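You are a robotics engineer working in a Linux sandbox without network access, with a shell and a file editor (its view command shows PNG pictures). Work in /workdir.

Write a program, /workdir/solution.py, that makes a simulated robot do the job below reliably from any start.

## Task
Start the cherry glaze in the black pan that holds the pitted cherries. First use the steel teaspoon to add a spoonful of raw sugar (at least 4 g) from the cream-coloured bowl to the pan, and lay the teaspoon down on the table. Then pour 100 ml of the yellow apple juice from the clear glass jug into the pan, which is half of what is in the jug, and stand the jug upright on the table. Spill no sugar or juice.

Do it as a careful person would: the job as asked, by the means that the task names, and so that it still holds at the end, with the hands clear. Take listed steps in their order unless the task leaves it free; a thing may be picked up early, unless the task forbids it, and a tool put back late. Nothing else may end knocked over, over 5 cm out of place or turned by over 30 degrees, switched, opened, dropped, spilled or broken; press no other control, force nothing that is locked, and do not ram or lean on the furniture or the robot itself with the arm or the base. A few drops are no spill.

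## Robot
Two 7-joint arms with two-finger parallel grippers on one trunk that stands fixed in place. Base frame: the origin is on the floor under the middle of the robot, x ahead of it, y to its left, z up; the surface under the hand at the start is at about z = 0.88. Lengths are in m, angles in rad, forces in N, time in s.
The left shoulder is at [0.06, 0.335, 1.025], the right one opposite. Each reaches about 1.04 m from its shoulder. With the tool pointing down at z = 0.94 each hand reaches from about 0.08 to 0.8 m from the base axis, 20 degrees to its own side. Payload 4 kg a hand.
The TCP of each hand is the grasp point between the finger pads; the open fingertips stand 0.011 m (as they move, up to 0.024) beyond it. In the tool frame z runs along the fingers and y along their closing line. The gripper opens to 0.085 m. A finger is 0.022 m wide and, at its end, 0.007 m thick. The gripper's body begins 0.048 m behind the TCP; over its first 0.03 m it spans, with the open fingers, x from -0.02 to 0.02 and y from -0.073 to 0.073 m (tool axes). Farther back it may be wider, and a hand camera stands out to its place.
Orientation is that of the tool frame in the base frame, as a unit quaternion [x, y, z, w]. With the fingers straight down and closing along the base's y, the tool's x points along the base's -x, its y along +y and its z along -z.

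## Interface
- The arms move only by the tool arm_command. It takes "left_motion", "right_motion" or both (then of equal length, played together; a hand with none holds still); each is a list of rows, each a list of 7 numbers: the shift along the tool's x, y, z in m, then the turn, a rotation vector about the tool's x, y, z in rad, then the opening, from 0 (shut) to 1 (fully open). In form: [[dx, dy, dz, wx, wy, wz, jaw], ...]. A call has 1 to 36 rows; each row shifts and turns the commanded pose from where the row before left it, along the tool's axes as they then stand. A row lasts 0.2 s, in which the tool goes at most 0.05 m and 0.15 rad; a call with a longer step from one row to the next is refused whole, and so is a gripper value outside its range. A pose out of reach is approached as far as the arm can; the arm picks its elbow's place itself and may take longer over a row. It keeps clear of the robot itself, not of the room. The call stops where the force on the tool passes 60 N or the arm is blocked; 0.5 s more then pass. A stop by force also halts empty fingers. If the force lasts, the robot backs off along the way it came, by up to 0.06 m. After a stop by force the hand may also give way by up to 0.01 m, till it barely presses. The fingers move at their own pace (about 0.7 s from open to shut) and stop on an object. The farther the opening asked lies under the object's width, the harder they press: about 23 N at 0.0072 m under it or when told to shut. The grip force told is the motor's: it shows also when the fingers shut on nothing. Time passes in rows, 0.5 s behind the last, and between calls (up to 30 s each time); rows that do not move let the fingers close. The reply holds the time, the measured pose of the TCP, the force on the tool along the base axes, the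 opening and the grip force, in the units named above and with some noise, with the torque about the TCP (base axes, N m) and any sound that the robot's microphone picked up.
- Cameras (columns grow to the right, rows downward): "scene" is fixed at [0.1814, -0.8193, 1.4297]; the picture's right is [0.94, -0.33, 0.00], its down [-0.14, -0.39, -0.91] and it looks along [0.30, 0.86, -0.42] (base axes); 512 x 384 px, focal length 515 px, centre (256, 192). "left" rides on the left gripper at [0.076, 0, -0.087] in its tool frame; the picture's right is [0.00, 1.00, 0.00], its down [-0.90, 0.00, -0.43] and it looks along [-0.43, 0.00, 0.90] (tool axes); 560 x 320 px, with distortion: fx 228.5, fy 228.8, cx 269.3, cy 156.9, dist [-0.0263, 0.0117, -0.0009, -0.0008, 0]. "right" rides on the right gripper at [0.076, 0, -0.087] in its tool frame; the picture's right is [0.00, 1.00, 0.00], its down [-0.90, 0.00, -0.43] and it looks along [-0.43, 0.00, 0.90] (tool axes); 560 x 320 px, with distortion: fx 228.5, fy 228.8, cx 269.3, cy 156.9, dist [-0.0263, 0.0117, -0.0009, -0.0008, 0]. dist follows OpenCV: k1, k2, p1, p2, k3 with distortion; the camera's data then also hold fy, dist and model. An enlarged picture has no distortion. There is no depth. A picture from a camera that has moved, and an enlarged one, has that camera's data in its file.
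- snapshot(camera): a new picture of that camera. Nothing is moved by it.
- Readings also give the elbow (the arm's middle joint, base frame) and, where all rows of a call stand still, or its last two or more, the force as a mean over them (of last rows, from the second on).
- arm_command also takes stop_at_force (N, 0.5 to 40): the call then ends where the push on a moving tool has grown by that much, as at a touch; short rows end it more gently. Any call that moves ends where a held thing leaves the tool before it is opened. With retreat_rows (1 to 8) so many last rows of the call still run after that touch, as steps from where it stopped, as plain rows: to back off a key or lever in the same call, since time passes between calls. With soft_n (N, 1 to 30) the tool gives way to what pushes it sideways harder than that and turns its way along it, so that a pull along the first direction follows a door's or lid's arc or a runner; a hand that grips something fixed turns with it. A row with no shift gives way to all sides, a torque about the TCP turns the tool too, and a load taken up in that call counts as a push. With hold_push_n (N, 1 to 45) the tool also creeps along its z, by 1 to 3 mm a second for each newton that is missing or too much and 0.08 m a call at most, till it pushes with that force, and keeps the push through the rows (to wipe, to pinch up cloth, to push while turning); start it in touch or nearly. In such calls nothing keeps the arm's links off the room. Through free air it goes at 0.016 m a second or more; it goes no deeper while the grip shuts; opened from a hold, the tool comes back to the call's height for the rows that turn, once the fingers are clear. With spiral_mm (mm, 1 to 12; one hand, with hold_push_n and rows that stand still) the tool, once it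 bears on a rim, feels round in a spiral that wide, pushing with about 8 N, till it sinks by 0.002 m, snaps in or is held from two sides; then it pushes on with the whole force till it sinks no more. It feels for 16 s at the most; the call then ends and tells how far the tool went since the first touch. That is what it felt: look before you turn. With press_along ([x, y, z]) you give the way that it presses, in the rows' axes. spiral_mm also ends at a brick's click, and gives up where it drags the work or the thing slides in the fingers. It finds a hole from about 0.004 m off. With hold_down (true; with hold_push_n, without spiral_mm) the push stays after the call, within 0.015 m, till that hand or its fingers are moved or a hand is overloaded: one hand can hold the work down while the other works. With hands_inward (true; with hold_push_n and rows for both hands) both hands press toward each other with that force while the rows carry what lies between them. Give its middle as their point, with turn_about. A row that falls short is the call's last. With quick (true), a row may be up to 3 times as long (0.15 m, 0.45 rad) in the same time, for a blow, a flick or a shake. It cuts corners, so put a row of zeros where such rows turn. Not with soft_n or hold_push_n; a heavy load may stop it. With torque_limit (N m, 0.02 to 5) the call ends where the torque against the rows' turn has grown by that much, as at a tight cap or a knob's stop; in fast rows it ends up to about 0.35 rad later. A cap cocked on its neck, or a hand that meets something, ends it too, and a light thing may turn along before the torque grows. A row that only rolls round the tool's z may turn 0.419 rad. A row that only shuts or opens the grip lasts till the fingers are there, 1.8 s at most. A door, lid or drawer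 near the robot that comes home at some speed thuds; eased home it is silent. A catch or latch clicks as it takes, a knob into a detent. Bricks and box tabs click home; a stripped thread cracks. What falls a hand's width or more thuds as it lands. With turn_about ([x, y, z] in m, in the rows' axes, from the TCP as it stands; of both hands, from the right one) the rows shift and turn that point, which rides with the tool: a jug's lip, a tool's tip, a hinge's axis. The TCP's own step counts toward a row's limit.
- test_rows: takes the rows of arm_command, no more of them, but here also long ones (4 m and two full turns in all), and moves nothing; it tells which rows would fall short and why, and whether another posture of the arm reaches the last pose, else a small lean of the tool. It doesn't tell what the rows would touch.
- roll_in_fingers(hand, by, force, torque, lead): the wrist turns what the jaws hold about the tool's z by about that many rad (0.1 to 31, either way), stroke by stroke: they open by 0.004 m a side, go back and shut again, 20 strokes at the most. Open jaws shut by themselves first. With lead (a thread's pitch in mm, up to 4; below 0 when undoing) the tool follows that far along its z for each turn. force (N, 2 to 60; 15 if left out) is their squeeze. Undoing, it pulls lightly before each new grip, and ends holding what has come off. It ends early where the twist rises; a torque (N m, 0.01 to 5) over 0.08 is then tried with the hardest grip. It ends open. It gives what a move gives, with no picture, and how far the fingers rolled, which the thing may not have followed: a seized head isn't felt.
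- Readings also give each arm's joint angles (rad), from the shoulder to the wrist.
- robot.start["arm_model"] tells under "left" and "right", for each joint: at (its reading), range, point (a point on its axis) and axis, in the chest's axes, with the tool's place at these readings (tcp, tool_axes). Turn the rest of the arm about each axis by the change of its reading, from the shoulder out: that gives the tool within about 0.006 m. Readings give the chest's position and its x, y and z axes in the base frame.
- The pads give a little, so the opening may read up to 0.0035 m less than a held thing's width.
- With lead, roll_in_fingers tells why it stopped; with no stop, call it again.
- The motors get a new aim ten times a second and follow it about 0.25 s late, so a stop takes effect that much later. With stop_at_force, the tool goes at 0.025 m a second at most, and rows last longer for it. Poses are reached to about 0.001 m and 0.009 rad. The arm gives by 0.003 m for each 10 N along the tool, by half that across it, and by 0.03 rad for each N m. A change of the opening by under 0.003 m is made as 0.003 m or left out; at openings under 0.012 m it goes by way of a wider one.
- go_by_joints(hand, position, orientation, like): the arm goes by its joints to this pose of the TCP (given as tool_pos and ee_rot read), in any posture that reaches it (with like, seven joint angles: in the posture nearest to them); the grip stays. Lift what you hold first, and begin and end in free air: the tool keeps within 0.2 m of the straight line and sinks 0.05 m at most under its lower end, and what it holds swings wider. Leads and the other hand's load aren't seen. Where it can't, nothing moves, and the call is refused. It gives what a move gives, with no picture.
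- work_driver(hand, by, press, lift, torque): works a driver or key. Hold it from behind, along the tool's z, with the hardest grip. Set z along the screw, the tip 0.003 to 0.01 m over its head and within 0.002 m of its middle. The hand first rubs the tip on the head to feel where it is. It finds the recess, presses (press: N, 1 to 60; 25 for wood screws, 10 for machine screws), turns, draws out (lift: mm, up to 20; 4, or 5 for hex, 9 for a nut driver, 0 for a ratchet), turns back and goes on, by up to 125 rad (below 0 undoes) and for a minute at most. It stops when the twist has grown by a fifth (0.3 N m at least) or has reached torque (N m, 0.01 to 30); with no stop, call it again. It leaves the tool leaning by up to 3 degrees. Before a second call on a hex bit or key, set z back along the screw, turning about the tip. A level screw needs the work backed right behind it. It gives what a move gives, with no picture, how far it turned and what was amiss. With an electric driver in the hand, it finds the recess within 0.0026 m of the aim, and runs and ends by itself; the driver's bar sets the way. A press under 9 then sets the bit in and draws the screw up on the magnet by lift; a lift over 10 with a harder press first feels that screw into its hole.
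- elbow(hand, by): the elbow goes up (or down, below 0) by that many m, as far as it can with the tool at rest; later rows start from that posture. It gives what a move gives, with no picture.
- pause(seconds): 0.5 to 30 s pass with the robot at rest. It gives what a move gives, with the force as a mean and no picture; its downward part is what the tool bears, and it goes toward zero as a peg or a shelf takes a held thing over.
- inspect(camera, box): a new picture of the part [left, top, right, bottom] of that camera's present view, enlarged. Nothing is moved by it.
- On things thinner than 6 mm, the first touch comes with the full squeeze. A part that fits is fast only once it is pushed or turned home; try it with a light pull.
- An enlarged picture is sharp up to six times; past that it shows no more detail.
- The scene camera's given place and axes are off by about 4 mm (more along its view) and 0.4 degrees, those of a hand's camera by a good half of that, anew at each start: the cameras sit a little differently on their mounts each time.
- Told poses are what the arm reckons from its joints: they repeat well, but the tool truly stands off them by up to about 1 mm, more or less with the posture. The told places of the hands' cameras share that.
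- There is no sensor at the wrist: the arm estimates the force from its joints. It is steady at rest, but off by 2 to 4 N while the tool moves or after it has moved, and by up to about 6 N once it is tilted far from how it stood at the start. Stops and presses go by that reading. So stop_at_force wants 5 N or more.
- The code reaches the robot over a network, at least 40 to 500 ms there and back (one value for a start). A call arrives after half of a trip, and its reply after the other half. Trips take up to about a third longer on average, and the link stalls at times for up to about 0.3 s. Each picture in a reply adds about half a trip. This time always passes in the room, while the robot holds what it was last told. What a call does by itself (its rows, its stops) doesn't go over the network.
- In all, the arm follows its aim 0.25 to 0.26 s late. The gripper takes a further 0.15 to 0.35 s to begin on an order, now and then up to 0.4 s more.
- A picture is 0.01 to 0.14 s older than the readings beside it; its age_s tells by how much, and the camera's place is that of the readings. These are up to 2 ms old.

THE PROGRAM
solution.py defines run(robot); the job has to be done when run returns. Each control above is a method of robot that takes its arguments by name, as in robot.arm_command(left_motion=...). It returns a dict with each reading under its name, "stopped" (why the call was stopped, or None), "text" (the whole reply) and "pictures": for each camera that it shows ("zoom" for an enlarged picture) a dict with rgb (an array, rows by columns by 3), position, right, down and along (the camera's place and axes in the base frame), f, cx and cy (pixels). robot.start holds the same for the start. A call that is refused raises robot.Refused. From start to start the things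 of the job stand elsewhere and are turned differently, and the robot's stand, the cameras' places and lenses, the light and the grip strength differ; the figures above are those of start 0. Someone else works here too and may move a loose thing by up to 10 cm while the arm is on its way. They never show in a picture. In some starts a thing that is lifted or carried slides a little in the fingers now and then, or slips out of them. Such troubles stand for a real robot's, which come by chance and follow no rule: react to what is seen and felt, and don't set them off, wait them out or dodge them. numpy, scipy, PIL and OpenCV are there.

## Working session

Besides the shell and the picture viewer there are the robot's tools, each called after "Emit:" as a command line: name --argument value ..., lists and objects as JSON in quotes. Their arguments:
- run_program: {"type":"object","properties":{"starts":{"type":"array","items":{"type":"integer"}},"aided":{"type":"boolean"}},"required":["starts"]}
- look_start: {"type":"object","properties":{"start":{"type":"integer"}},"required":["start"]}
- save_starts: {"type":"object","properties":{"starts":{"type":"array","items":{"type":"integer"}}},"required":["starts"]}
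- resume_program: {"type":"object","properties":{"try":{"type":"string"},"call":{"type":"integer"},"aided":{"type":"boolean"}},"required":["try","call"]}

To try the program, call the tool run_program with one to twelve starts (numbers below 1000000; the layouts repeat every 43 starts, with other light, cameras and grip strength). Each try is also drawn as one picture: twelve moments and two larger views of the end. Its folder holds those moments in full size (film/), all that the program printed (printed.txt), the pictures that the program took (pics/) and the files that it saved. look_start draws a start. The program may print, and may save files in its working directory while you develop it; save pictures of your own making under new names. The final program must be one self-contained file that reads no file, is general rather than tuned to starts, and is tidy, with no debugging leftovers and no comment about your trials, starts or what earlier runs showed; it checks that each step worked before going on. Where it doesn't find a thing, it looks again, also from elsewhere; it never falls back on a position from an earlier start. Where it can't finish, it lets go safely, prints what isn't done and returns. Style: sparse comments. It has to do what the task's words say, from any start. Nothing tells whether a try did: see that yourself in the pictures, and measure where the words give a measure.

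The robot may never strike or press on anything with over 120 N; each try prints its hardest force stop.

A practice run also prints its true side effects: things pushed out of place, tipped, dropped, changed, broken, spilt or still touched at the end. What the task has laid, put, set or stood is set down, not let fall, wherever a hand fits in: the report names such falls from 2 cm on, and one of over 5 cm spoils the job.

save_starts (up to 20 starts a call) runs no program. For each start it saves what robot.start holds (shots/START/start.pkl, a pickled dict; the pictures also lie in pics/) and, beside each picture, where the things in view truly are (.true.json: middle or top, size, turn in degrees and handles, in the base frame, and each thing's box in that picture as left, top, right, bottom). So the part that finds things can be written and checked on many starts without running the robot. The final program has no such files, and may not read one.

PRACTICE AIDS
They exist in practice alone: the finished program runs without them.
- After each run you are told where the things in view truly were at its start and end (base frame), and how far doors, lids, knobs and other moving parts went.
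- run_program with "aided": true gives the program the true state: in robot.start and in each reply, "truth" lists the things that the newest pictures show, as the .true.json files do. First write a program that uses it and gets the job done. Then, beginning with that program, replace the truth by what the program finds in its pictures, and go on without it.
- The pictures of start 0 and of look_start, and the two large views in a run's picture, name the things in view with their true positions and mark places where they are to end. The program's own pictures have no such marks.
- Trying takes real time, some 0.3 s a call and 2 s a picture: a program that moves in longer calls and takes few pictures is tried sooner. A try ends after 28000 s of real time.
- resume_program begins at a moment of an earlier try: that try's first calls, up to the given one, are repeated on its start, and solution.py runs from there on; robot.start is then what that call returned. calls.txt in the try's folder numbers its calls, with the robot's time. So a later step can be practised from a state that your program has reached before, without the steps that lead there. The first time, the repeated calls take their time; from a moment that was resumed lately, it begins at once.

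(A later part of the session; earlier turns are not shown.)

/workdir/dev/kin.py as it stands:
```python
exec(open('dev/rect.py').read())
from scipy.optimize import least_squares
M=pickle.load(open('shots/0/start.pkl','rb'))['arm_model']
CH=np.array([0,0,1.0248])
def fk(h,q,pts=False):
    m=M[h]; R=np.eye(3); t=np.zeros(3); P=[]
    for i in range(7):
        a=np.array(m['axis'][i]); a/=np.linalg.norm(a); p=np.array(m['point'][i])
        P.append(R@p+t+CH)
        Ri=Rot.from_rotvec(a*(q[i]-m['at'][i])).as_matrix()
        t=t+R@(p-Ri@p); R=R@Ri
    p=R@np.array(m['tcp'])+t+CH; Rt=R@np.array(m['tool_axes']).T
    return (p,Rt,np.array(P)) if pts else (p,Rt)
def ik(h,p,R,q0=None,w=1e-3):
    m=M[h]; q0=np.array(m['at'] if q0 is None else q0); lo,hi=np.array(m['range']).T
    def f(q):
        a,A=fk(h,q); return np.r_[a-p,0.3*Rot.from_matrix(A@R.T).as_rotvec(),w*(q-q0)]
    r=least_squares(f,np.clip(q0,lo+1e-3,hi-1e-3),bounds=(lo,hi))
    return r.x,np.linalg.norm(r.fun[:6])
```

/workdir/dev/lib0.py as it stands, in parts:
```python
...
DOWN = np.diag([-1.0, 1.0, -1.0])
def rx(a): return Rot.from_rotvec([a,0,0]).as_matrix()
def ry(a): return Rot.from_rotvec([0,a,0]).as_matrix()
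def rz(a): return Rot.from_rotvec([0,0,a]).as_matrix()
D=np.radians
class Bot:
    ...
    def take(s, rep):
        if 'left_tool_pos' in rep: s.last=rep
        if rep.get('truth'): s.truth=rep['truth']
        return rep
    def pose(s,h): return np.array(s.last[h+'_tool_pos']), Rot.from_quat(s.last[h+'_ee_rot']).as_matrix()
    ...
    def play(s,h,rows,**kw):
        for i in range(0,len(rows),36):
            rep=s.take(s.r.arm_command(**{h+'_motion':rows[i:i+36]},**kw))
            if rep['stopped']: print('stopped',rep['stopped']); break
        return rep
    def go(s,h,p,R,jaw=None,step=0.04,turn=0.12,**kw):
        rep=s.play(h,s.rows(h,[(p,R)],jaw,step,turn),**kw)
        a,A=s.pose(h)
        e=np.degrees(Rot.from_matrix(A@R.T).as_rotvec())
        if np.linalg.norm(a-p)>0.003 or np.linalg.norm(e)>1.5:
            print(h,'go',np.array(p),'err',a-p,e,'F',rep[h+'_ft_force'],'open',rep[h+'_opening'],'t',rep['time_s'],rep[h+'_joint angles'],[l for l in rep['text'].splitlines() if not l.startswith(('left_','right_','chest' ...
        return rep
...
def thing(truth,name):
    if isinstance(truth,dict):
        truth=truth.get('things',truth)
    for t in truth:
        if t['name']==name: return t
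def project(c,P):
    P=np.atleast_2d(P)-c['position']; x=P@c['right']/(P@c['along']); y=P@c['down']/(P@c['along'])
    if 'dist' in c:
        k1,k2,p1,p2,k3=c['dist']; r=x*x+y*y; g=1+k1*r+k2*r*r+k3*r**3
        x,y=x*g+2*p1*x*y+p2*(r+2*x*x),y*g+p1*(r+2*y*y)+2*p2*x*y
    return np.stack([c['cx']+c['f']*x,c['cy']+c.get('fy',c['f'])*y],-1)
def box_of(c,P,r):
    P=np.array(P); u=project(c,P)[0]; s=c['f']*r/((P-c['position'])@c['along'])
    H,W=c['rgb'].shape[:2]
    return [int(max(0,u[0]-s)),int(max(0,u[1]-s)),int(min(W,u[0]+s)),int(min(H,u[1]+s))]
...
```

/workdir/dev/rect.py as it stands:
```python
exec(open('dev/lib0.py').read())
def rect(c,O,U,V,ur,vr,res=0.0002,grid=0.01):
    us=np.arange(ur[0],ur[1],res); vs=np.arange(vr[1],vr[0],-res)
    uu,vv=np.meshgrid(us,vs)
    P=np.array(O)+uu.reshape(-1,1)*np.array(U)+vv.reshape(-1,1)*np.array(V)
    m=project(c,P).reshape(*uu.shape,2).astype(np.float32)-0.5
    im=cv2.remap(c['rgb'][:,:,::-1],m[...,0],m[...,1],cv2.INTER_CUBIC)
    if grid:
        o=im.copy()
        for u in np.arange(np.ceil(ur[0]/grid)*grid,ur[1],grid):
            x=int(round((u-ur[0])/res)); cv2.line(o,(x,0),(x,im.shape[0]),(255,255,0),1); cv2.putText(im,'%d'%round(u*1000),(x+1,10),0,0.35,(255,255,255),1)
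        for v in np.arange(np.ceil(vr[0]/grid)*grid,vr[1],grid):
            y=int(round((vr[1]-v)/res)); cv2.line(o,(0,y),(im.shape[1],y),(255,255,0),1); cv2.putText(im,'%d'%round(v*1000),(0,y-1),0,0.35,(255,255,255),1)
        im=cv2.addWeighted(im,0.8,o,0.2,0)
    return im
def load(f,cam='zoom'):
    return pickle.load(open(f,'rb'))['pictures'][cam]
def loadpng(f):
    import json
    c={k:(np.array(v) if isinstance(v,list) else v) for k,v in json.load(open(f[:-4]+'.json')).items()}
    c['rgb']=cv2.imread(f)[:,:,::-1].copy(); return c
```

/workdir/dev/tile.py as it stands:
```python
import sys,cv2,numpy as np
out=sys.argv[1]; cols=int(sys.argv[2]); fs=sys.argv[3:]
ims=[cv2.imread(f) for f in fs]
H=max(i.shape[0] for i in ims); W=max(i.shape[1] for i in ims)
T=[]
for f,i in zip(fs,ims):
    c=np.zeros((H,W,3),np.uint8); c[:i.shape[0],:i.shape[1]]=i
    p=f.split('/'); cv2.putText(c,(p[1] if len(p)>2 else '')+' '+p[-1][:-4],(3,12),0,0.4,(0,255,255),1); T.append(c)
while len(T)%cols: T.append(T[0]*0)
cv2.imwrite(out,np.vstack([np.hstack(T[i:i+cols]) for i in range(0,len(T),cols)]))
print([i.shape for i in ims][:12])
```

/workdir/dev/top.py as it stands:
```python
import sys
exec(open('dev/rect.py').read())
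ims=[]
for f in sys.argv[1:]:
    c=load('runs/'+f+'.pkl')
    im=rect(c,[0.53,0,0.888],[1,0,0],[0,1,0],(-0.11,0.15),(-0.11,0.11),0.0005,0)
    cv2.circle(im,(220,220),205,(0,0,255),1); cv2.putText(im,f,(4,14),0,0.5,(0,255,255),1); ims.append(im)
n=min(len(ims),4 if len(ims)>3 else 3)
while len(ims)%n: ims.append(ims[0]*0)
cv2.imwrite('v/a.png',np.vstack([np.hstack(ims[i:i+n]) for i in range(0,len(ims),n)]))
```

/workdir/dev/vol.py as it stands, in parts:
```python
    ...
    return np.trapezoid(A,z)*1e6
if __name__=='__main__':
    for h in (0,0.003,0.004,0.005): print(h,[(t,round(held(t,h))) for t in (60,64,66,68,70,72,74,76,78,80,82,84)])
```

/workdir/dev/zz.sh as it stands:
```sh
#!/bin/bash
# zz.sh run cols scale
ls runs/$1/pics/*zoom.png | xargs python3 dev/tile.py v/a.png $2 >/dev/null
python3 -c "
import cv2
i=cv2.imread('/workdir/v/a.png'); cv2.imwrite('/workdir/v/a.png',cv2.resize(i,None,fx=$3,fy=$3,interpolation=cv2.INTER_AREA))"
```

Emit:
resume_program --try "013_start7" --call 28 --aided true

```text
start 7: the program crashed; ended at 108 s after 23 calls; force stops 0; side effects: juice jug is still touched; teaspoon is still touched; picture: runs/019_start7/film.png
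truly, at the start (base frame, m): teaspoon middle [0.39, 0.356, 0.887], turned 55.0 degrees; cream sugar bowl middle [0.61, 0.2, 0.905], turned -90.0 degrees; black pan middle [0.53, -0.095, 0.933], turned -90.0 degrees; wooden table top [0.65, 0.05, 0.88], turned -90.0 degrees; glass juice jug middle [0.63, -0.263, 0.948], turned -90.0 degrees; pitted cherry middle [0.505, 0.064, 0.895], turned 32.0 degrees; pitted cherry middle [0.487, 0.043, 0.895], turned -30.0 degrees; pitted cherry middle [0.531, 0.071, 0.895], turned -51.0 degrees; pitted cherry middle [0.519, 0.048, 0.895], turned -103.0 degrees; pitted cherry middle [0.477, 0.021, 0.895], turned -2.0 degrees; pitted cherry middle [0.505, 0.022, 0.895], turned -78.0 degrees; pitted cherry middle [0.563, 0.063, 0.895], turned -143.0 degrees; pitted cherry middle [0.544, 0.046, 0.895], turned 180.0 degrees; pitted cherry middle [0.536, 0.019, 0.896], turned -159.0 degrees; pitted cherry middle [0.583, 0.048, 0.895], turned 102.0 degrees; pitted cherry middle [0.568, 0.024, 0.895], turned 127.0 degrees
truly, at the end (base frame, m): teaspoon middle [0.47, 0.399, 1.047], turned -106.0 degrees; cream sugar bowl middle [0.609, 0.197, 0.905], turned -91.0 degrees; black pan middle [0.53, -0.095, 0.933], turned -90.0 degrees; wooden table top [0.65, 0.05, 0.88], turned -90.0 degrees; glass juice jug middle [0.661, -0.297, 1.004], turned -85.0 degrees; lime middle [0.8, -0.345, 0.924], turned -87.0 degrees; lime middle [0.814, -0.421, 0.925], turned -90.0 degrees; lime middle [0.833, -0.292, 0.925], turned -92.0 degrees; green apple middle [0.861, -0.365, 0.935], turned -90.0 degrees; lime middle [0.914, -0.387, 0.961], turned -75.0 degrees; green apple middle [0.909, -0.298, 0.936], turned -90.0 degrees; green apple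 middle [0.896, -0.442, 0.934], turned -90.0 degrees; red cherry middle [0.705, 0.343, 0.896], turned 160.0 degrees; lime middle [0.935, -0.355, 0.924], turned -91.0 degrees; red cherry middle [0.711, 0.317, 0.896], turned -149.0 degrees; lime middle [0.927, -0.228, 0.926], turned -93.0 degrees
before -3/70 3/47 19/66 32/44 42/71 62/71 72/19 73/48 89/71 102/49 138/33
ready 77.5
84.7 -38/54 0/78 4/37 15/71 37/72 55/54 87/56 107/23 110/51 154/42 158/71
87.6 -166/52 -40/59 0/78 13/63 29/79 57/56 74/79 104/32 127/57 167/45 173/66
93.6 -163/64 -153/86 -51/84 0/78 23/56 29/81 49/24 72/57 74/79 117/57 124/30
Traceback (most recent call last):
  File "solution.py", line 98, in run
    b.take(robot.pause(seconds=8)); top('after')
           ~~~~~~~~~~~^^^^^^^^^^^
Refused: the controller broke the call off; the robot may have moved
```

```bash
cd /workdir && python3 dev/top.py 019_start7/{before,after}
```

```text
Traceback (most recent call last):
  File "/workdir/dev/top.py", line 5, in <module>
    c=load('runs/'+f+'.pkl')
  File "<string>", line 17, in load
FileNotFoundError: [Errno 2] No such file or directory: 'runs/019_start7/after.pkl'
```

View /workdir/v/a.png

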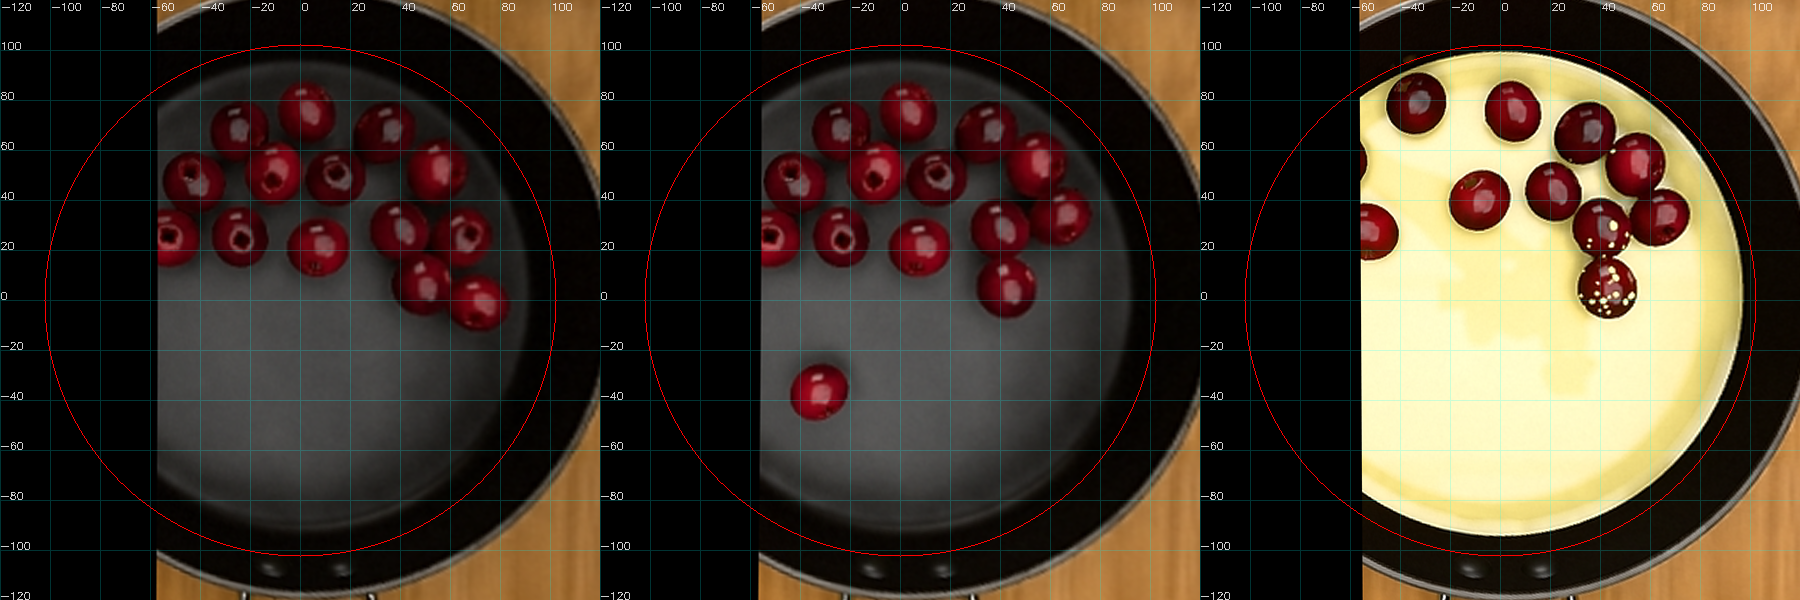

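```bash
cd /workdir && for r in runs/01[1-9]*; do echo $r $(stat -c '%y' $r/film.png | cut -c12-19) first $(ls -tr --full-time $r/pics | sed -n 2p | awk '{print $7}' | cut -c1-8) $(tail -1 $r/calls.txt); done; ls -tr --full-time runs/019_start7/pics/*.png runs/019_start7/*.pkl| awk '{print substr($7,1,8),$9}' | tail -9; tail -26 runs/019_start7/calls.txt | tr '\n' ';'; echo; ls -tr --full-time runs/013_start7/*.pkl | awk '{print substr($7,1,8),$9}' | tr '\n' ';'
```

```text
runs/011_start7 00:00:00 first 00:00:00 123 160.9 s arm_command
runs/012_start1 00:00:00 first 00:00:00 74 87.8 s arm_command
runs/013_start2 00:00:00 first 00:00:00 48 65.5 s snapshot
runs/013_start7 00:00:00 first 00:00:00 122 166.0 s inspect
runs/014_start7 00:00:00 first 00:00:00 114 132.9 s inspect
runs/015_start7 00:00:00 first 00:00:00 97 136.7 s inspect
runs/016_start7 00:00:00 first 00:00:00 99 151.9 s inspect
runs/017_start7 00:00:00 first 00:00:00 97 137.5 s inspect
runs/018_start7 00:00:00 first 00:00:00 109 172.7 s inspect
runs/019_start7 00:00:00 first 00:00:00 50 100.0 s arm_command
00:00:00 runs/019_start7/pics/061_zoom.png
00:00:00 runs/019_start7/pics/057_zoom.png
00:00:00 runs/019_start7/pics/055_zoom.png
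00:00:00 runs/019_start7/pics/051_scene.png
00:00:00 runs/019_start7/pics/042_zoom.png
00:00:00 runs/019_start7/pics/041_left.png
15:44:19 runs/019_start7/before.pkl
25 33.5 s snapshot;26 41.3 s arm_command;27 41.5 s snapshot;28 46.3 s arm_command;29 54.2 s arm_command;30 57.4 s arm_command;31 59.0 s arm_command;32 60.9 s arm_command;33 61.0 s snapshot;34 61.2 s inspect;35 64.2 s arm_command;36 67.2 s arm_command;37 69.7 s arm_command;38 71.7 s arm_command;39 73.7 s arm_command;40 77.5 s arm_command;41 77.7 s snapshot;42 80.8 s arm_command;43 84.7 s arm_command;44 84.9 s inspect;45 87.6 s arm_command;46 87.7 s inspect;47 91.4 s pause;48 93.6 s arm_command;49 93.7 s inspect;50 100.0 s arm_command;
12:00:04 runs/013_start7/r_park.pkl;12:00:07 runs/013_start7/l_survey.pkl;12:00:19 runs/013_start7/l_spoon_hi0.pkl;12:00:23 runs/013_start7/l_spoon_lo0.pkl;12:00:38 runs/013_start7/l_grip.pkl;12:00:43 runs/013_start7/l_held.pkl;12:00:59 runs/013_start7/l_bowl_hi.pkl;12:01:05 runs/013_start7/l_bowl_mid.pkl;12:01:10 runs/013_start7/l_bowl_lo.pkl;12:02:09 runs/013_start7/l_full.pkl;12:02:22 runs/013_start7/l_pan.pkl;12:02:46 runs/013_start7/l_dump.pkl;12:02:55 runs/013_start7/l_empty.pkl;12:03:10 runs/013_start7/l_back.pkl;12:03:32 runs/013_start7/l_laid.pkl;12:03:39 runs/013_start7/l_watch.pkl;12:03:44 runs/013_start7/r_survey.pkl;12:03:49 runs/013_start7/r_jug_hi0.pkl;12:03:52 runs/013_start7/r_jug_lo0.pkl;12:04:01 runs/013_start7/l_gripped.pkl;12:04:04 runs/013_start7/r_gripped.pkl;12:04:28 runs/013_start7/l_lev0.pkl;12:04:31 runs/013_start7/r_lev0.pkl;12:04:48 runs/013_start7/l_t35_0.pkl;12:04:51 runs/013_start7/r_t35_0.pkl;12:09:46 runs/013_start7/l_pour0.pkl;12:10:03 runs/013_start7/r_pour0.pkl;12:14:53 runs/013_start7/l_lev1.pkl;12:15:09 runs/013_start7/r_lev1.pkl;12:16:52 runs/013_start7/l_t35_1.pkl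;12:17:05 runs/013_start7/r_t35_1.pkl;12:23:23 runs/013_start7/l_pour1.pkl;12:23:43 runs/013_start7/r_pour1.pkl;12:27:47 runs/013_start7/l_lev2.pkl;12:27:59 runs/013_start7/r_lev2.pkl;12:31:15 runs/013_start7/r_end.pkl;12:31:28 runs/013_start7/l_end.pkl;
```

```bash
cd /workdir && ls -tr --full-time runs/013_start2/*.pkl | awk '{print substr($7,1,8),$9}' | sed -n '1p;$p'; ls -tr --full-time runs/012_start1/*_l.pkl | awk '{print substr($7,1,8),$9}' | sed 's/runs.012_start1.//' | tr '\n' ';'; echo; ls --full-time dev/e9.py dev/e10.py dev/e11.py dev/zz.sh v/b.png| awk '{print substr($7,1,8),$9}'; for r in runs/01[4-9]*; do stat -c '%y %n' $r | cut -c12-19,36-; done; ls -tr --full-time runs/005*/*.pkl | awk '{print substr($7,1,8),$9}' | awk '{split($2,a,"/"); if(a[2]!=p) print; p=a[2]}' | head; python3 dev/top.py 019_start7/before; python3 dev/tile.py v/b.png 3 v/a.png runs/019_start7/pics/061_zoom.png runs/019_start7/film/11*
```

```text
12:00:02 runs/013_start2/r_park.pkl
12:03:05 runs/013_start2/l_laid.pkl
11:43:09 p0_l.pkl;11:43:29 p35_l.pkl;11:43:50 p50_l.pkl;11:44:16 p54_l.pkl;11:44:40 p57_l.pkl;11:45:07 p60_l.pkl;11:45:37 p63_l.pkl;11:46:09 p66_l.pkl;11:46:39 p69_l.pkl;11:47:45 p72_l.pkl;11:49:41 p72b_l.pkl;11:51:26 q0_l.pkl;11:53:03 end_l.pkl;
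15:24:24 dev/e10.py
15:40:15 dev/e11.py
13:15:59 dev/e9.py
13:57:49 dev/zz.sh
15:22:53 v/b.png
13:14:42 runs/014_start7
13:57:14 runs/015_start7
14:43:00 runs/016_start7
15:22:06 runs/017_start7
15:38:05 runs/018_start7
16:22:44 runs/019_start7
10:52:24 runs/005_start6/sj.pkl
10:52:24 runs/005_start21/sj.pkl
10:52:24 runs/005_start20/sj.pkl
10:52:24 runs/005_start5/sj.pkl
10:52:25 runs/005_start6/ss.pkl
10:52:25 runs/005_start20/ss.pkl
10:52:25 runs/005_start5/ss.pkl
10:52:25 runs/005_start21/ss.pkl
10:52:26 runs/005_start20/sb.pkl
10:52:26 runs/005_start6/sb.pkl
[(440, 520, 3), (384, 512, 3), (400, 640, 3)]
```

View /workdir/v/b.png

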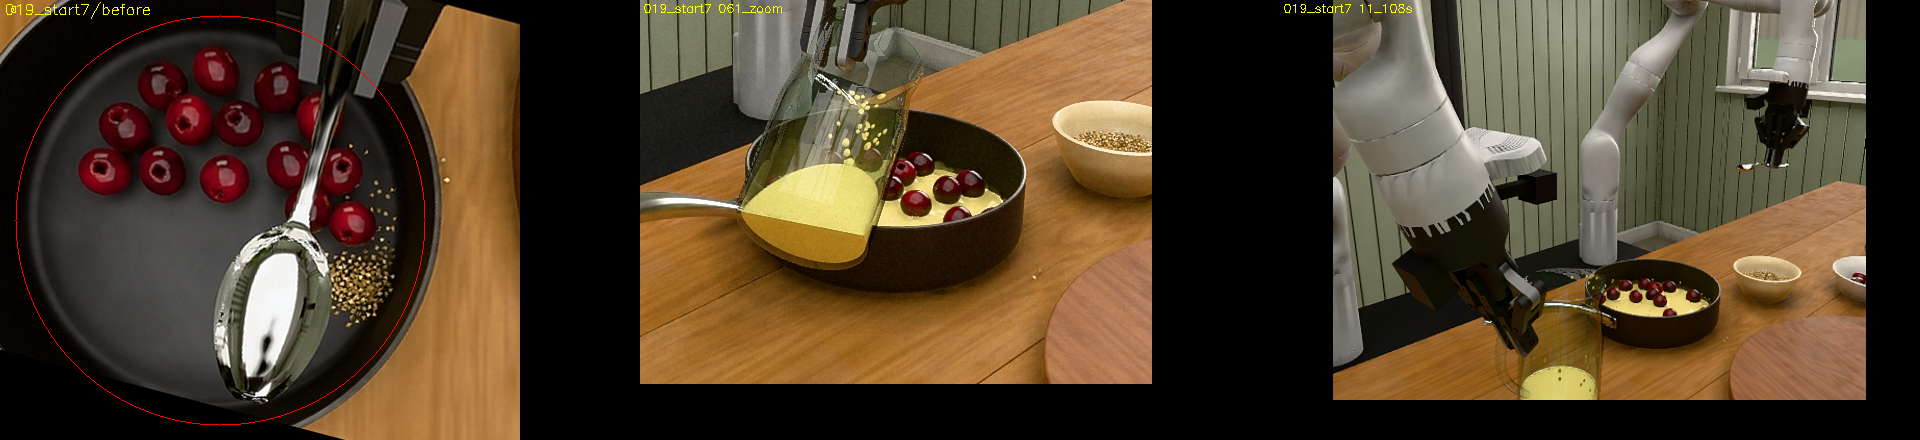

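```bash
cd /workdir && cat > dev/reach2.py <<'EOF'
exec(open('dev/kin.py').read())
import json,glob
L={}
for s in range(43):
    T=sum([ (lambda j: j['things'] if isinstance(j,dict) else j)(json.load(open(f))) for f in glob.glob(f'shots/{s}/pics/*.true.json')],[])
    p=thing(T,'black pan'); sp=thing(T,'teaspoon'); bw=thing(T,'cream sugar bowl')
    P=(round(p['centre'][0],2),round(p['centre'][1]+0.095,2))
    L.setdefault(P,[]).append((s,int(sp['yaw']) if sp else None))
for k in sorted(L): print(k,L[k])
Z0=0.88; FL=np.diag([1.,-1,-1]); LEAN=D(10); GU=-0.024
Rg=ry(-LEAN)@FL; pg=np.array([GU,0,0.003])-Rg[:,2]*0.0235
def sp(pt,at,yaw,pitch,roll):
    Rs=rz(D(yaw))@ry(D(pitch))@rx(D(roll)); return np.array(at)+Rs@(pg-pt),Rs@Rg
EDGE=np.array([0.058,-0.011,0.010])
for P in sorted(L):
    q=None; out=[]
    for x,y,z,yaw,pi,ro in [(0.04,0.02,0.085,-105,0,0),(0.065,0.02,0.075,-95,5,10),(0.088,0.02,0.066,-90,10,20),(0.091,0.0,0.064,-90,18,35),(0.088,-0.02,0.064,-90,28,48),(0.08,-0.02,0.064,-95,42,62)]:
        p,R=sp(EDGE,[P[0]+x,P[1]+y,Z0+z],yaw,pi,ro); q,e=ik('left',p,R,q)
        out.append('%.3f/%.0f'%(np.linalg.norm(p-0.3095*R[:,2]-[0.06,0.335,1.025]),e*1000))
    print(P,out,q.round(2))
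print(rx(D(30))@[0,0,1], rz(D(-90))@rx(D(30))@[0,0,1])
LIP=np.array([0.051,0,0.134]); al=D(65)
Rjt=np.array([[np.sin(al),0,np.cos(al)],[0,-1,0],[np.cos(al),0,-np.sin(al)]]); pjt=np.array([-0.0495,0,0.088])-Rjt[:,2]*0.024
for off,psi in [((-0.05,-0.035),160),((-0.05,0.0),145),((0.02,-0.035),120),((0.0,0.065),140)]:
  for P in [(0.48,-0.05),(0.58,0.05),(0.58,-0.05),(0.48,0.05)]:
    q=None; out=[]
    for f,th,z in [(0,0,0.19),(0.35,20,0.18),(0.7,40,0.15),(1,55,0.13),(1,66,0.108),(1,80,0.08)]:
        ps=100+(psi-100)*f; R=rz(D(ps))@ry(D(th)); l=np.array([P[0],P[1],Z0+z]); l[:2]+=(1-f)*np.array([0.085,-0.14])+f*np.array(off)
        p=l+R@(pjt-LIP); q,e=ik('right',p,R@Rjt,q); out.append('%.3f/%.0f'%(np.linalg.norm(p-0.3095*(R@Rjt)[:,2]-[0.06,-0.335,1.025]),e*1000))
    print(off,psi,P,out)
EOF
python3 dev/reach2.py
```

```text
(0.48, -0.05) [(0, -20), (36, 17)]
(0.48, 0.0) [(15, 162), (22, 140), (29, -61), (42, 67)]
(0.48, 0.05) [(32, -41), (41, 148)]
(0.53, -0.05) [(8, 80), (10, -63), (14, -90), (19, 158), (37, -46), (38, -56)]
(0.53, 0.0) [(1, -88), (2, -127), (4, 169), (7, 55), (11, -73), (12, 42), (13, 52), (16, 13), (17, -146), (25, 84), (31, -147), (35, 140), (39, -68)]
(0.53, 0.05) [(5, 101), (9, -31), (18, 87), (21, 28), (26, 9), (33, -159), (40, -55)]
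(0.58, -0.05) [(3, -156), (6, 158), (23, -76), (27, 105), (30, -137)]
(0.58, 0.0) [(20, -14), (24, -142), (28, 64), (34, 133)]
(0.48, -0.05) ['0.616/0', '0.576/0', '0.553/0', '0.522/0', '0.509/0', '0.463/0'] [1.27 0.56 0.34 1.83 1.39 0.79 0.09]
(0.48, 0.0) ['0.599/0', '0.556/0', '0.530/0', '0.492/0', '0.472/0', '0.423/0'] [ 1.18  0.49  0.28  1.97  1.54  0.78 -0.02]
(0.48, 0.05) ['0.585/0', '0.540/0', '0.510/0', '0.465/0', '0.438/0', '0.384/0'] [ 1.05  0.42  0.21  2.09  1.7   0.78 -0.12]
(0.53, -0.05) ['0.658/0', '0.616/0', '0.591/0', '0.556/0', '0.538/0', '0.489/0'] [1.22 0.62 0.42 1.74 1.36 0.68 0.17]
(0.53, 0.0) ['0.642/0', '0.598/0', '0.569/0', '0.527/0', '0.503/0', '0.451/0'] [1.15 0.55 0.4  1.87 1.54 0.65 0.04]
(0.53, 0.05) ['0.629/0', '0.583/0', '0.551/0', '0.502/0', '0.471/0', '0.415/0'] [ 1.04  0.48  0.34  1.99  1.72  0.64 -0.09]
(0.58, -0.05) ['0.700/0', '0.657/0', '0.631/0', '0.592/0', '0.569/0', '0.519/0'] [1.12 0.68 0.42 1.62 1.33 0.62 0.26]
(0.58, 0.0) ['0.685/0', '0.640/0', '0.610/0', '0.565/0', '0.537/0', '0.483/0'] [1.08 0.61 0.43 1.76 1.51 0.56 0.12]
[ 0.    -0.5    0.866] [-0.5   -0.     0.866]
(-0.05, -0.035) 160 (0.48, -0.05) ['0.631/0', '0.642/0', '0.593/0', '0.525/0', '0.479/0', '0.425/0']
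(-0.05, -0.035) 160 (0.58, 0.05) ['0.714/0', '0.742/5', '0.706/0', '0.641/0', '0.598/0', '0.547/0']
(-0.05, -0.035) 160 (0.58, -0.05) ['0.720/0', '0.727/0', '0.668/0', '0.589/0', '0.537/0', '0.474/0']
(-0.05, -0.035) 160 (0.48, 0.05) ['0.624/0', '0.660/0', '0.635/0', '0.584/0', '0.547/0', '0.505/0']
(-0.05, 0.0) 145 (0.48, -0.05) ['0.631/0', '0.634/0', '0.599/0', '0.559/0', '0.531/0', '0.501/0']
(-0.05, 0.0) 145 (0.58, 0.05) ['0.714/0', '0.734/0', '0.713/0', '0.678/0', '0.653/0', '0.626/0']
(-0.05, 0.0) 145 (0.58, -0.05) ['0.720/0', '0.718/0', '0.673/0', '0.620/0', '0.586/0', '0.548/0']
(-0.05, 0.0) 145 (0.48, 0.05) ['0.624/0', '0.652/0', '0.644/0', '0.622/0', '0.603/0', '0.585/0']
(0.02, -0.035) 120 (0.48, -0.05) ['0.631/0', '0.636/0', '0.621/0', '0.608/0', '0.597/0', '0.588/0']
(0.02, -0.035) 120 (0.58, 0.05) ['0.714/0', '0.734/0', '0.734/0', '0.730/0', '0.724/0', '0.721/0']
(0.02, -0.035) 120 (0.58, -0.05) ['0.720/0', '0.720/0', '0.700/0', '0.678/0', '0.664/0', '0.650/0']
(0.02, -0.035) 120 (0.48, 0.05) ['0.624/0', '0.651/0', '0.660/0', '0.665/0', '0.663/0', '0.665/0']
(0.0, 0.065) 140 (0.48, -0.05) ['0.631/0', '0.648/0', '0.641/0', '0.632/0', '0.611/0', '0.591/0']
(0.0, 0.065) 140 (0.58, 0.05) ['0.714/0', '0.751/11', '0.760/16', '0.756/12', '0.738/0', '0.720/0']
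(0.0, 0.065) 140 (0.58, -0.05) ['0.720/0', '0.732/0', '0.716/0', '0.694/0', '0.669/0', '0.641/0']
(0.0, 0.065) 140 (0.48, 0.05) ['0.624/0', '0.669/0', '0.690/0', '0.699/0', '0.687/0', '0.676/0']
```

```bash
cd /workdir && cat > dev/side.py <<'EOF'
import sys
exec(open('dev/rect.py').read())
def side(c,o,Rj,show=None):
    v=o-c['position']; v[2]=0; v/=np.linalg.norm(v); U=np.cross(v,[0,0,1])
    a=np.linspace(-1.0,1.0,121); z=np.arange(0.075,-0.012,-0.0002)
    Pn=o+0.0385*(np.sin(a)[None,:,None]*U-np.cos(a)[None,:,None]*v)+z[:,None,None]*Rj[:,2]
    m=project(c,Pn.reshape(-1,3)).reshape(len(z),len(a),2).astype(np.float32)-0.5
    im=cv2.remap(c['rgb'],m[...,0],m[...,1],cv2.INTER_CUBIC)
    if show is not None:
        s=cv2.resize(im[:,:,::-1],None,fx=1.5,fy=2,interpolation=cv2.INTER_LINEAR).copy()
        for k in range(-10,75,5):
            y=int((0.075-k/1000)/0.0001); cv2.line(s,(0,y),(14 if k%10 else 30,y),(255,0,0),1)
            if k%10==0: cv2.putText(s,str(k),(32,y+4),0,0.4,(255,0,0),1)
        show.append(s)
    p=np.median(im[:,30:91].astype(float),1)
    return z,p
if __name__=='__main__':
    S=[]
    for f in sys.argv[1:]:
        d=pickle.load(open('runs/'+f+'.pkl','rb')); o,Rj=d['jug']; side(d['zoom'],o,Rj,S); cv2.putText(S[-1],f[4:].replace('start','').replace('/l_',' '),(60,14),0,0.45,(0,0,255),1)
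    cv2.imwrite('v/a.png',np.hstack(S))
EOF
python3 dev/side.py 013_start7/l_{gripped,lev0,lev1,lev2}
```

```text
(no output)
```

View /workdir/v/a.png

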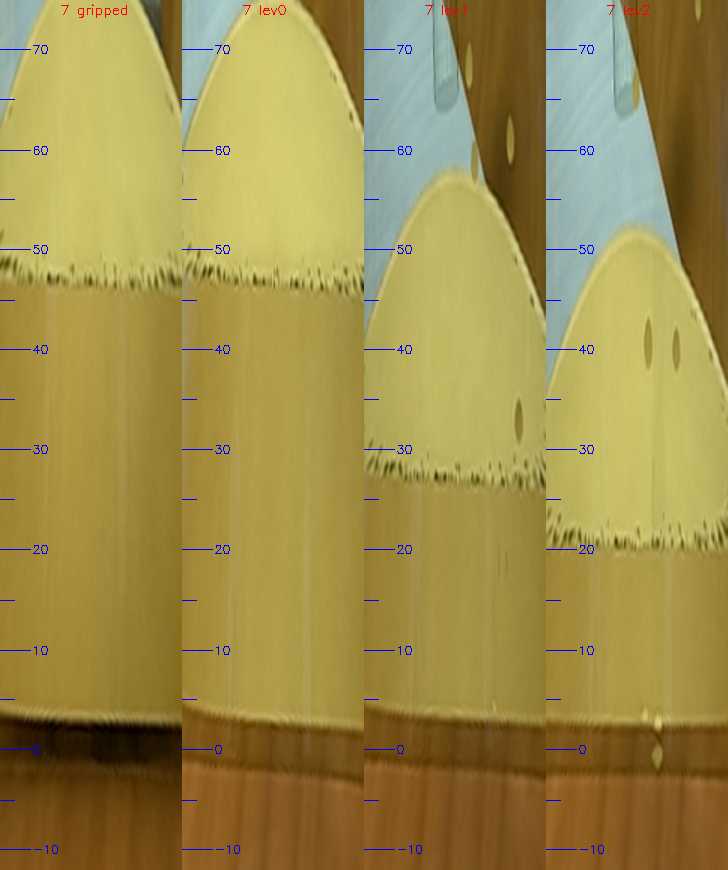

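```bash
cd /workdir && cat > dev/e12.py <<'EOF'
Z0=0.88; FL=np.diag([1.,-1,-1])
LIP=np.array([0.051,0,0.134]); TIP=np.array([0.070,0,0.0095]); EDGE=np.array([0.058,-0.011,0.010])
LEAN=D(10); GU=-0.024
def run(robot):
    key=min(KEYS,key=lambda s:np.linalg.norm(np.array(KEYS[s])-robot.start['pictures']['scene']['position']))
    mode,off,psi,rate=VAR[key]; log=[]
    def say(*a): print(*a,file=open('log.txt','a'))
    b=Bot(robot); known={}
    def note(T):
        for t in T or []: known[t['name']]=t
    note(b.truth)
    def look(name,cam,target=None,r=None,**extra):
        rep=robot.snapshot(camera=cam); note(rep.get('truth'))
        d=dict(cam=rep['pictures'][cam],known=dict(known),truth=rep['truth'],seen=[t['name'] for t in rep['truth']],state={k:v for k,v in b.last.items() if k.startswith(('left','right','time'))},**extra)
        if target is not None:
            try: rep=robot.inspect(camera=cam,box=box_of(d['cam'],target,r)); d['zoom']=rep['pictures']['zoom']; d['ztruth']=rep['truth']
            except robot.Refused as e: say('refused',e)
        pickle.dump(d,open(name+'.pkl','wb')); return d
    def panc():
        t=known['black pan']; a=D(t['yaw']); return np.array([t['centre'][0]-0.095*np.cos(a),t['centre'][1]-0.095*np.sin(a),Z0])
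    def bowlc(): return np.array([*known['cream sugar bowl']['centre'][:2],Z0])
    def pol(T):
        C=np.array([t['centre'][:2] for t in T or [] if t['name']=='pitted cherry']).reshape(-1,2)-panc()[:2]
        return ' '.join('%d/%d'%p for p in sorted((int(np.degrees(np.arctan2(y,x))),int(1000*np.hypot(x,y))) for x,y in C))
    hd=lambda Q:(np.arctan2(Q[0,1],-Q[1,1])-D(147))%(2*np.pi)
    def swing(h,p,R,jaw=None,**kw):
        p0,R0=b.pose(h); a0=b.head; a1=hd(R); n=int(abs(a1-a0)/D(60))+1
        way=[(p0+(np.array(p)-p0)*k/n, rz((a1-a0)*(k/n-1))@(R if k==n else rz(a1+D(147))@FL)) for k in range(1,n+1)]
        b.head=a1
        b.play(h,b.rows(h,way,jaw,turn=0.14)); return b.go(h,p,R,**kw)
    b.head=D(33)
    b.go('right',[0.33,-0.48,1.20],rz(D(-45))@DOWN); look('r_park','right')
    h='left'
    b.go(h,[0.40,0.28,1.17],DOWN); look('l_survey',h)
    def grasp():
        sp=known['teaspoon']; S=np.array([*sp['centre'][:2],Z0]); y=(sp['yaw']-147)%360; RS=rz(D(147+np.clip(y,4,356))); Rg=RS@ry(-LEAN)@FL
        return S,RS,S+RS@[GU,0,0.011*np.sin(LEAN)]-Rg[:,2]*0.0235,Rg
    for k in range(4):
        S,RS,pg,Rg=grasp()
        swing(h,pg+[0,0,0.10],Rg,jaw=1.0); look('l_spoon_hi%d'%k,h,S,0.09)
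        if np.linalg.norm(grasp()[0]-S)>0.003: print('SPOON MOVED at hi',grasp()[0]-S); continue
        b.go(h,pg+[0,0,0.03],Rg,jaw=0.5); look('l_spoon_lo%d'%k,h)
        if np.linalg.norm(grasp()[0]-S)>0.003: print('SPOON MOVED at lo',grasp()[0]-S); b.go(h,pg+[0,0,0.10],Rg); continue
        break
    b.go(h,pg+[0,0,0.005],Rg,jaw=0.3); robot.pause(seconds=0.5)
    b.take(robot.arm_command(left_motion=b.rows(h,[(pg+[0,0,-0.005],Rg)],step=0.0006),stop_at_force=6))
    p,R=b.pose(h); say('touch',p-pg)
    b.go(h,p+[0,0,0.0008],Rg)
    b.jaw[h]=0; rep=b.play(h,[[0,0,0,0,0,0,0]]*3); say('grip',rep['left_opening'],rep['left_gripper_force'],rep['left_ft_force'])
    p,R=b.pose(h); pg=p; Rts=R.T@RS; pts=R.T@(S-p)
    def held(n,*a):
        d=look(n,h,*a,held=(pts,Rts)); p,R=b.pose(h); s=known['teaspoon']
        e=R@Rts; ex=p+R@(pts+Rts@[0,0,0.007]); o=(e.T@(np.array(s['centre'])-ex)*1000).round(1)
        (print if np.abs(o).max()>3 else say)(n,'t',b.last['time_s'],'seen' if 'teaspoon' in d['seen'] else 'UNSEEN','spoon off',o,'tilt',s['tilt'],round(np.degrees(np.arccos(min(1,e[2,2])))),'open',b.last['left_opening'])
    b.go(h,p+[0,0,0.10],Rg,step=0.02); held('l_held')
    def tool_for(tip,yaw,pitch,roll=0,pt=TIP):
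        Rs=rz(D(yaw))@ry(D(pitch))@rx(D(roll)); o=np.array(tip)-Rs@pt; Rt=Rs@Rts.T
        return o-Rt@pts,Rt
    sy=-105; d=np.array([np.cos(D(sy)),np.sin(D(sy)),0])
    def bp(x,z,pit): return tool_for(bowlc()+d*x+[0,0,z],sy,pit)
    B=bowlc(); swing(h,*bp(0.075,0.13,0)); held('l_bowl_hi')
    if np.linalg.norm(bowlc()-B)>0.003: print('BOWL MOVED',bowlc()-B)
    b.go(h,*bp(0.036,0.085,0)); B=bowlc(); held('l_bowl_mid')
    b.play(h,b.rows(h,[bp(-0.015,0.08,35)])); b.go(h,*bp(-0.022,0.048,55),step=0.02); held('l_bowl_lo')
    if np.linalg.norm(bowlc()-B)>0.003: print('BOWL MOVED',bowlc()-B); b.go(h,*bp(-0.015,0.09,35)); b.go(h,*bp(-0.022,0.048,55),step=0.02)
    B=bowlc()
    b.play(h,b.rows(h,[bp(-0.018,0.013,55),bp(0.006,0.010,38),bp(0.026,0.014,26),bp(0.034,0.028,14),bp(0.034,0.055,0),bp(0.034,0.085,0)],step=0.004,turn=0.05)); held('l_full'); say('bowl pushed',bowlc()-B)
    P=panc()
    b.go(h,*tool_for(P+d*0.03+[0,0,0.09],sy,0),step=0.01); held('l_pan')
    if np.linalg.norm(panc()-P)>0.003: print('PAN MOVED',panc()-P); P=panc(); b.go(h,*tool_for(P+d*0.03+[0,0,0.09],sy,0),step=0.01)
    if mode=='B':
        W=[(0.055,0.02,0.075,-95,3,8),(0.075,0.02,0.068,-90,8,16),(0.089,0.015,0.066,-90,10,22),(0.091,0.0,0.064,-90,18,35),(0.089,-0.018,0.064,-90,28,48),(0.084,-0.02,0.064,-92,42,62)]
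        b.play(h,b.rows(h,[tool_for(P+w[:3],*w[3:],pt=EDGE) for w in W],step=0.005,turn=0.04)); held('l_dump')
        b.play(h,b.rows(h,[tool_for(P+[0.05,-0.02,0.085],-100,20,30,EDGE)],step=0.03))
    else:
        b.play(h,b.rows(h,[tool_for(P+d*0.02+[0,0,0.055],-115,20),tool_for(P+[0,0,0.045],-130,45),tool_for(P+[0,0,0.045],-150,72)],step=0.01,turn=0.08)); held('l_dump')
        b.play(h,b.rows(h,[tool_for(P+[0,0,0.07],-130,40)],step=0.03))
    b.go(h,*tool_for(P+[0.0,-0.05,0.12],sy,0)); held('l_empty',P+[0.02,0,0.01],0.115)
    swing(h,pg+[0,0,0.10],Rg); held('l_back')
    b.go(h,pg+[0,0,0.004],Rg,step=0.02); robot.pause(seconds=0.5)
    b.take(robot.arm_command(left_motion=b.rows(h,[(pg+[0,0,-0.005],Rg)],step=0.0006),stop_at_force=6)); p,R=b.pose(h); say('lay touch',p-pg)
    b.jaw[h]=0.3; b.play(h,[[0,0,0,0,0,0,0.3]]*3)
    b.go(h,pg+[0,0,0.10],Rg,step=0.02); b.jaw[h]=1; b.play(h,[[0,0,0,0,0,0,1]]); look('l_laid',h)
    swing(h,[0.47,0.40,1.16],rx(D(-30))@DOWN); look('l_watch',h,P+[0,0,0.04],0.16)
    h='right'
    al=D(65); tip=(-0.0495,0.088)
    Rjt=np.array([[np.sin(al),0,np.cos(al)],[0,-1,0],[np.cos(al),0,-np.sin(al)]])
    pjt=np.array([tip[0],0,tip[1]])-Rjt[:,2]*0.024
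    def tool(o,R): return o+R@pjt,R@Rjt
    def bylip(l,psi,th):
        R=rz(D(psi))@ry(D(th)); return tool(np.array(l)-R@LIP,R)
    def jug():
        j=known['glass juice jug']; RJ=rz(D(j['yaw']+180)); return np.array([*j['centre'][:2],Z0])+RJ@[0.014,0,0],RJ
    b.go(h,[0.48,-0.34,1.16],rz(D(-60))@ry(D(5))@DOWN); look('r_survey',h,jug()[0]+[0,0,0.06],0.12)
    for k in range(4):
        J,RJ=jug(); pg,Rg=tool(J,RJ)
        b.go(h,pg-Rg[:,2]*0.12,Rg,jaw=0.8,step=0.03,turn=0.08); look('r_jug_hi%d'%k,h,J+[0,0,0.1],0.1)
        if np.linalg.norm(jug()[0]-J)>0.003: print('JUG MOVED at hi',jug()[0]-J); continue
        b.go(h,pg-Rg[:,2]*0.06,Rg,jaw=0.6,turn=0.08); look('r_jug_lo%d'%k,h)
        if np.linalg.norm(jug()[0]-J)>0.003: print('JUG MOVED at lo',jug()[0]-J); b.go(h,pg-Rg[:,2]*0.12,Rg); continue
        break
    b.go(h,pg,Rg,step=0.01)
    b.jaw[h]=0; rep=b.play(h,[[0,0,0,0,0,0,0]]*3); say('closed',rep[h+'_opening'],rep[h+'_gripper_force'])
    def obs(n,side=True):
        p,R=b.pose(h); Rj=R@Rjt.T; o=p-Rj@pjt
        if side: look('l_'+n,'left',o+Rj@[0,0,0.05],0.09,jug=(o,Rj))
        look('r_'+n,h,o+Rj@[0,0,0.04],0.065,jug=(o,Rj)); j=known['glass juice jug']
        e=(Rj.T@(np.array(j['centre'])-o-Rj@[-0.014,0,0.068])*1000).round(1)
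        (print if np.abs(e).max()>3.5 else say)(n,'t',b.last['time_s'],'jug off',e,'tilt',j['tilt'],round(np.degrees(np.arccos(min(1,Rj[2,2]))),1),'yaw',j['yaw'],b.last['right_opening'])
    def short(rows,n=9):
        for i in range(0,len(rows),n):
            try: b.play(h,rows[i:i+n])
            except robot.Refused as e: print('REFUSED',e); b.take(robot.pause(seconds=0.5))
    def wait(t):
        for _ in range(int(t/2)):
            try: b.take(robot.pause(seconds=2))
            except robot.Refused as e: print('REFUSED',e)
    def panview(n):
        d=look(n,'left',P+[0.01,0,0.02],0.16); say(n,b.last['time_s'],pol(d.get('ztruth')))
    obs('gripped',False)
    b.go(h,*tool(J+[0,0,0.05],RJ),step=0.008); robot.pause(seconds=1); obs('lev0')
    def at(f,th,z):
        l=P+[0,0,z]; l[:2]+=(1-f)*np.array([0.09,-0.15])+f*np.array(off); return bylip(l,100+(psi-100)*f,th)
    b.play(h,b.rows(h,[at(0,0,0.195),at(0.35,20,0.19),at(0.7,40,0.16)],step=0.012,turn=0.06)); obs('t40',False); look('l_t40','left',P+[0,0,0.04],0.16)
    if np.linalg.norm(panc()-P)>0.003: print('PAN MOVED',panc()-P); P=panc()
    b.play(h,b.rows(h,[at(1,55,0.132),at(1,62,0.115)],step=0.008,turn=0.05)); b.go(h,*at(1,62,0.115)); obs('t62',False)
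    if not DRY:
        last=78.3
        short(b.rows(h,[at(1,66,0.108)],turn=0.025)+[],9)
        rows=b.rows(h,[at(1,last,0.083)],turn=rate); short(rows); wait(2); b.go(h,*at(1,last,0.083)); obs('pour',False)
        short(b.rows(h,[at(1,66,0.108),at(1,55,0.132)],step=0.012,turn=0.06))
    short(b.rows(h,[at(0.7,40,0.16),at(0.35,20,0.19),at(0,0,0.195),tool(J+[0,0,0.05],RJ)],step=0.025,turn=0.1)); wait(2); obs('lev1'); panview('l_pan1')
    b.go(h,*tool(J+[0,0,0.004],RJ),step=0.012)
    b.take(robot.arm_command(right_motion=b.rows(h,[tool(J+[0,0,-0.006],RJ)],step=0.0012),stop_at_force=6)); say('set',b.pose(h)[0]-pg)
    b.jaw[h]=0.6; b.play(h,[[0,0,0,0,0,0,0.6]]*2)
    rl=b.rows('left',[(P+[0.075,0.05,0.17],DOWN)],step=0.05); rr=b.rows(h,[(pg-Rg[:,2]*0.12,Rg)],step=0.03)
    b.play(h,rr); look('r_end',h,J+[0,0,0.1],0.1); b.play('left',rl); d=look('l_end','left',P+[0.03,0,0.01],0.12); print(key,VAR[key],b.last['time_s'],pol(d.get('ztruth')))
EOF
cat > dev/mk.py <<'EOF'
import sys,pickle
V=eval(sys.argv[3])
K={s:[round(float(x),3) for x in pickle.load(open(f'shots/{s}/start.pkl','rb'))['pictures']['scene']['position']] for s in V}
open('solution.py','w').write(open('dev/lib0.py').read()+open(sys.argv[1]).read()+f'\nDRY={sys.argv[2]}\nKEYS={K}\nVAR={V}\n'); print(list(V))
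EOF
cat > dev/var1.txt <<'EOF'
(lambda c,n,w,f,M,F:{0:('B',*c,M),22:('B',*n,M),41:('B',*w,M),19:('B',*c,F),9:('B',*n,F),3:('B',*w,M),28:('B',*c,M),36:('N',*n,M),11:('N',*n,F),5:('N',*f,M),27:('N',*c,M),24:('N',*c,F)})(((0.02,-0.035),120),((-0.05,-0.035),160),((-0.05,0.0),145),((0.005,0.06),140),0.008,0.03)
EOF
python3 dev/mk.py dev/e12.py True "$(cat dev/var1.txt)"; python3 -m py_compile solution.py
```

```text
[0, 22, 41, 19, 9, 3, 28, 36, 11, 5, 27, 24]
```

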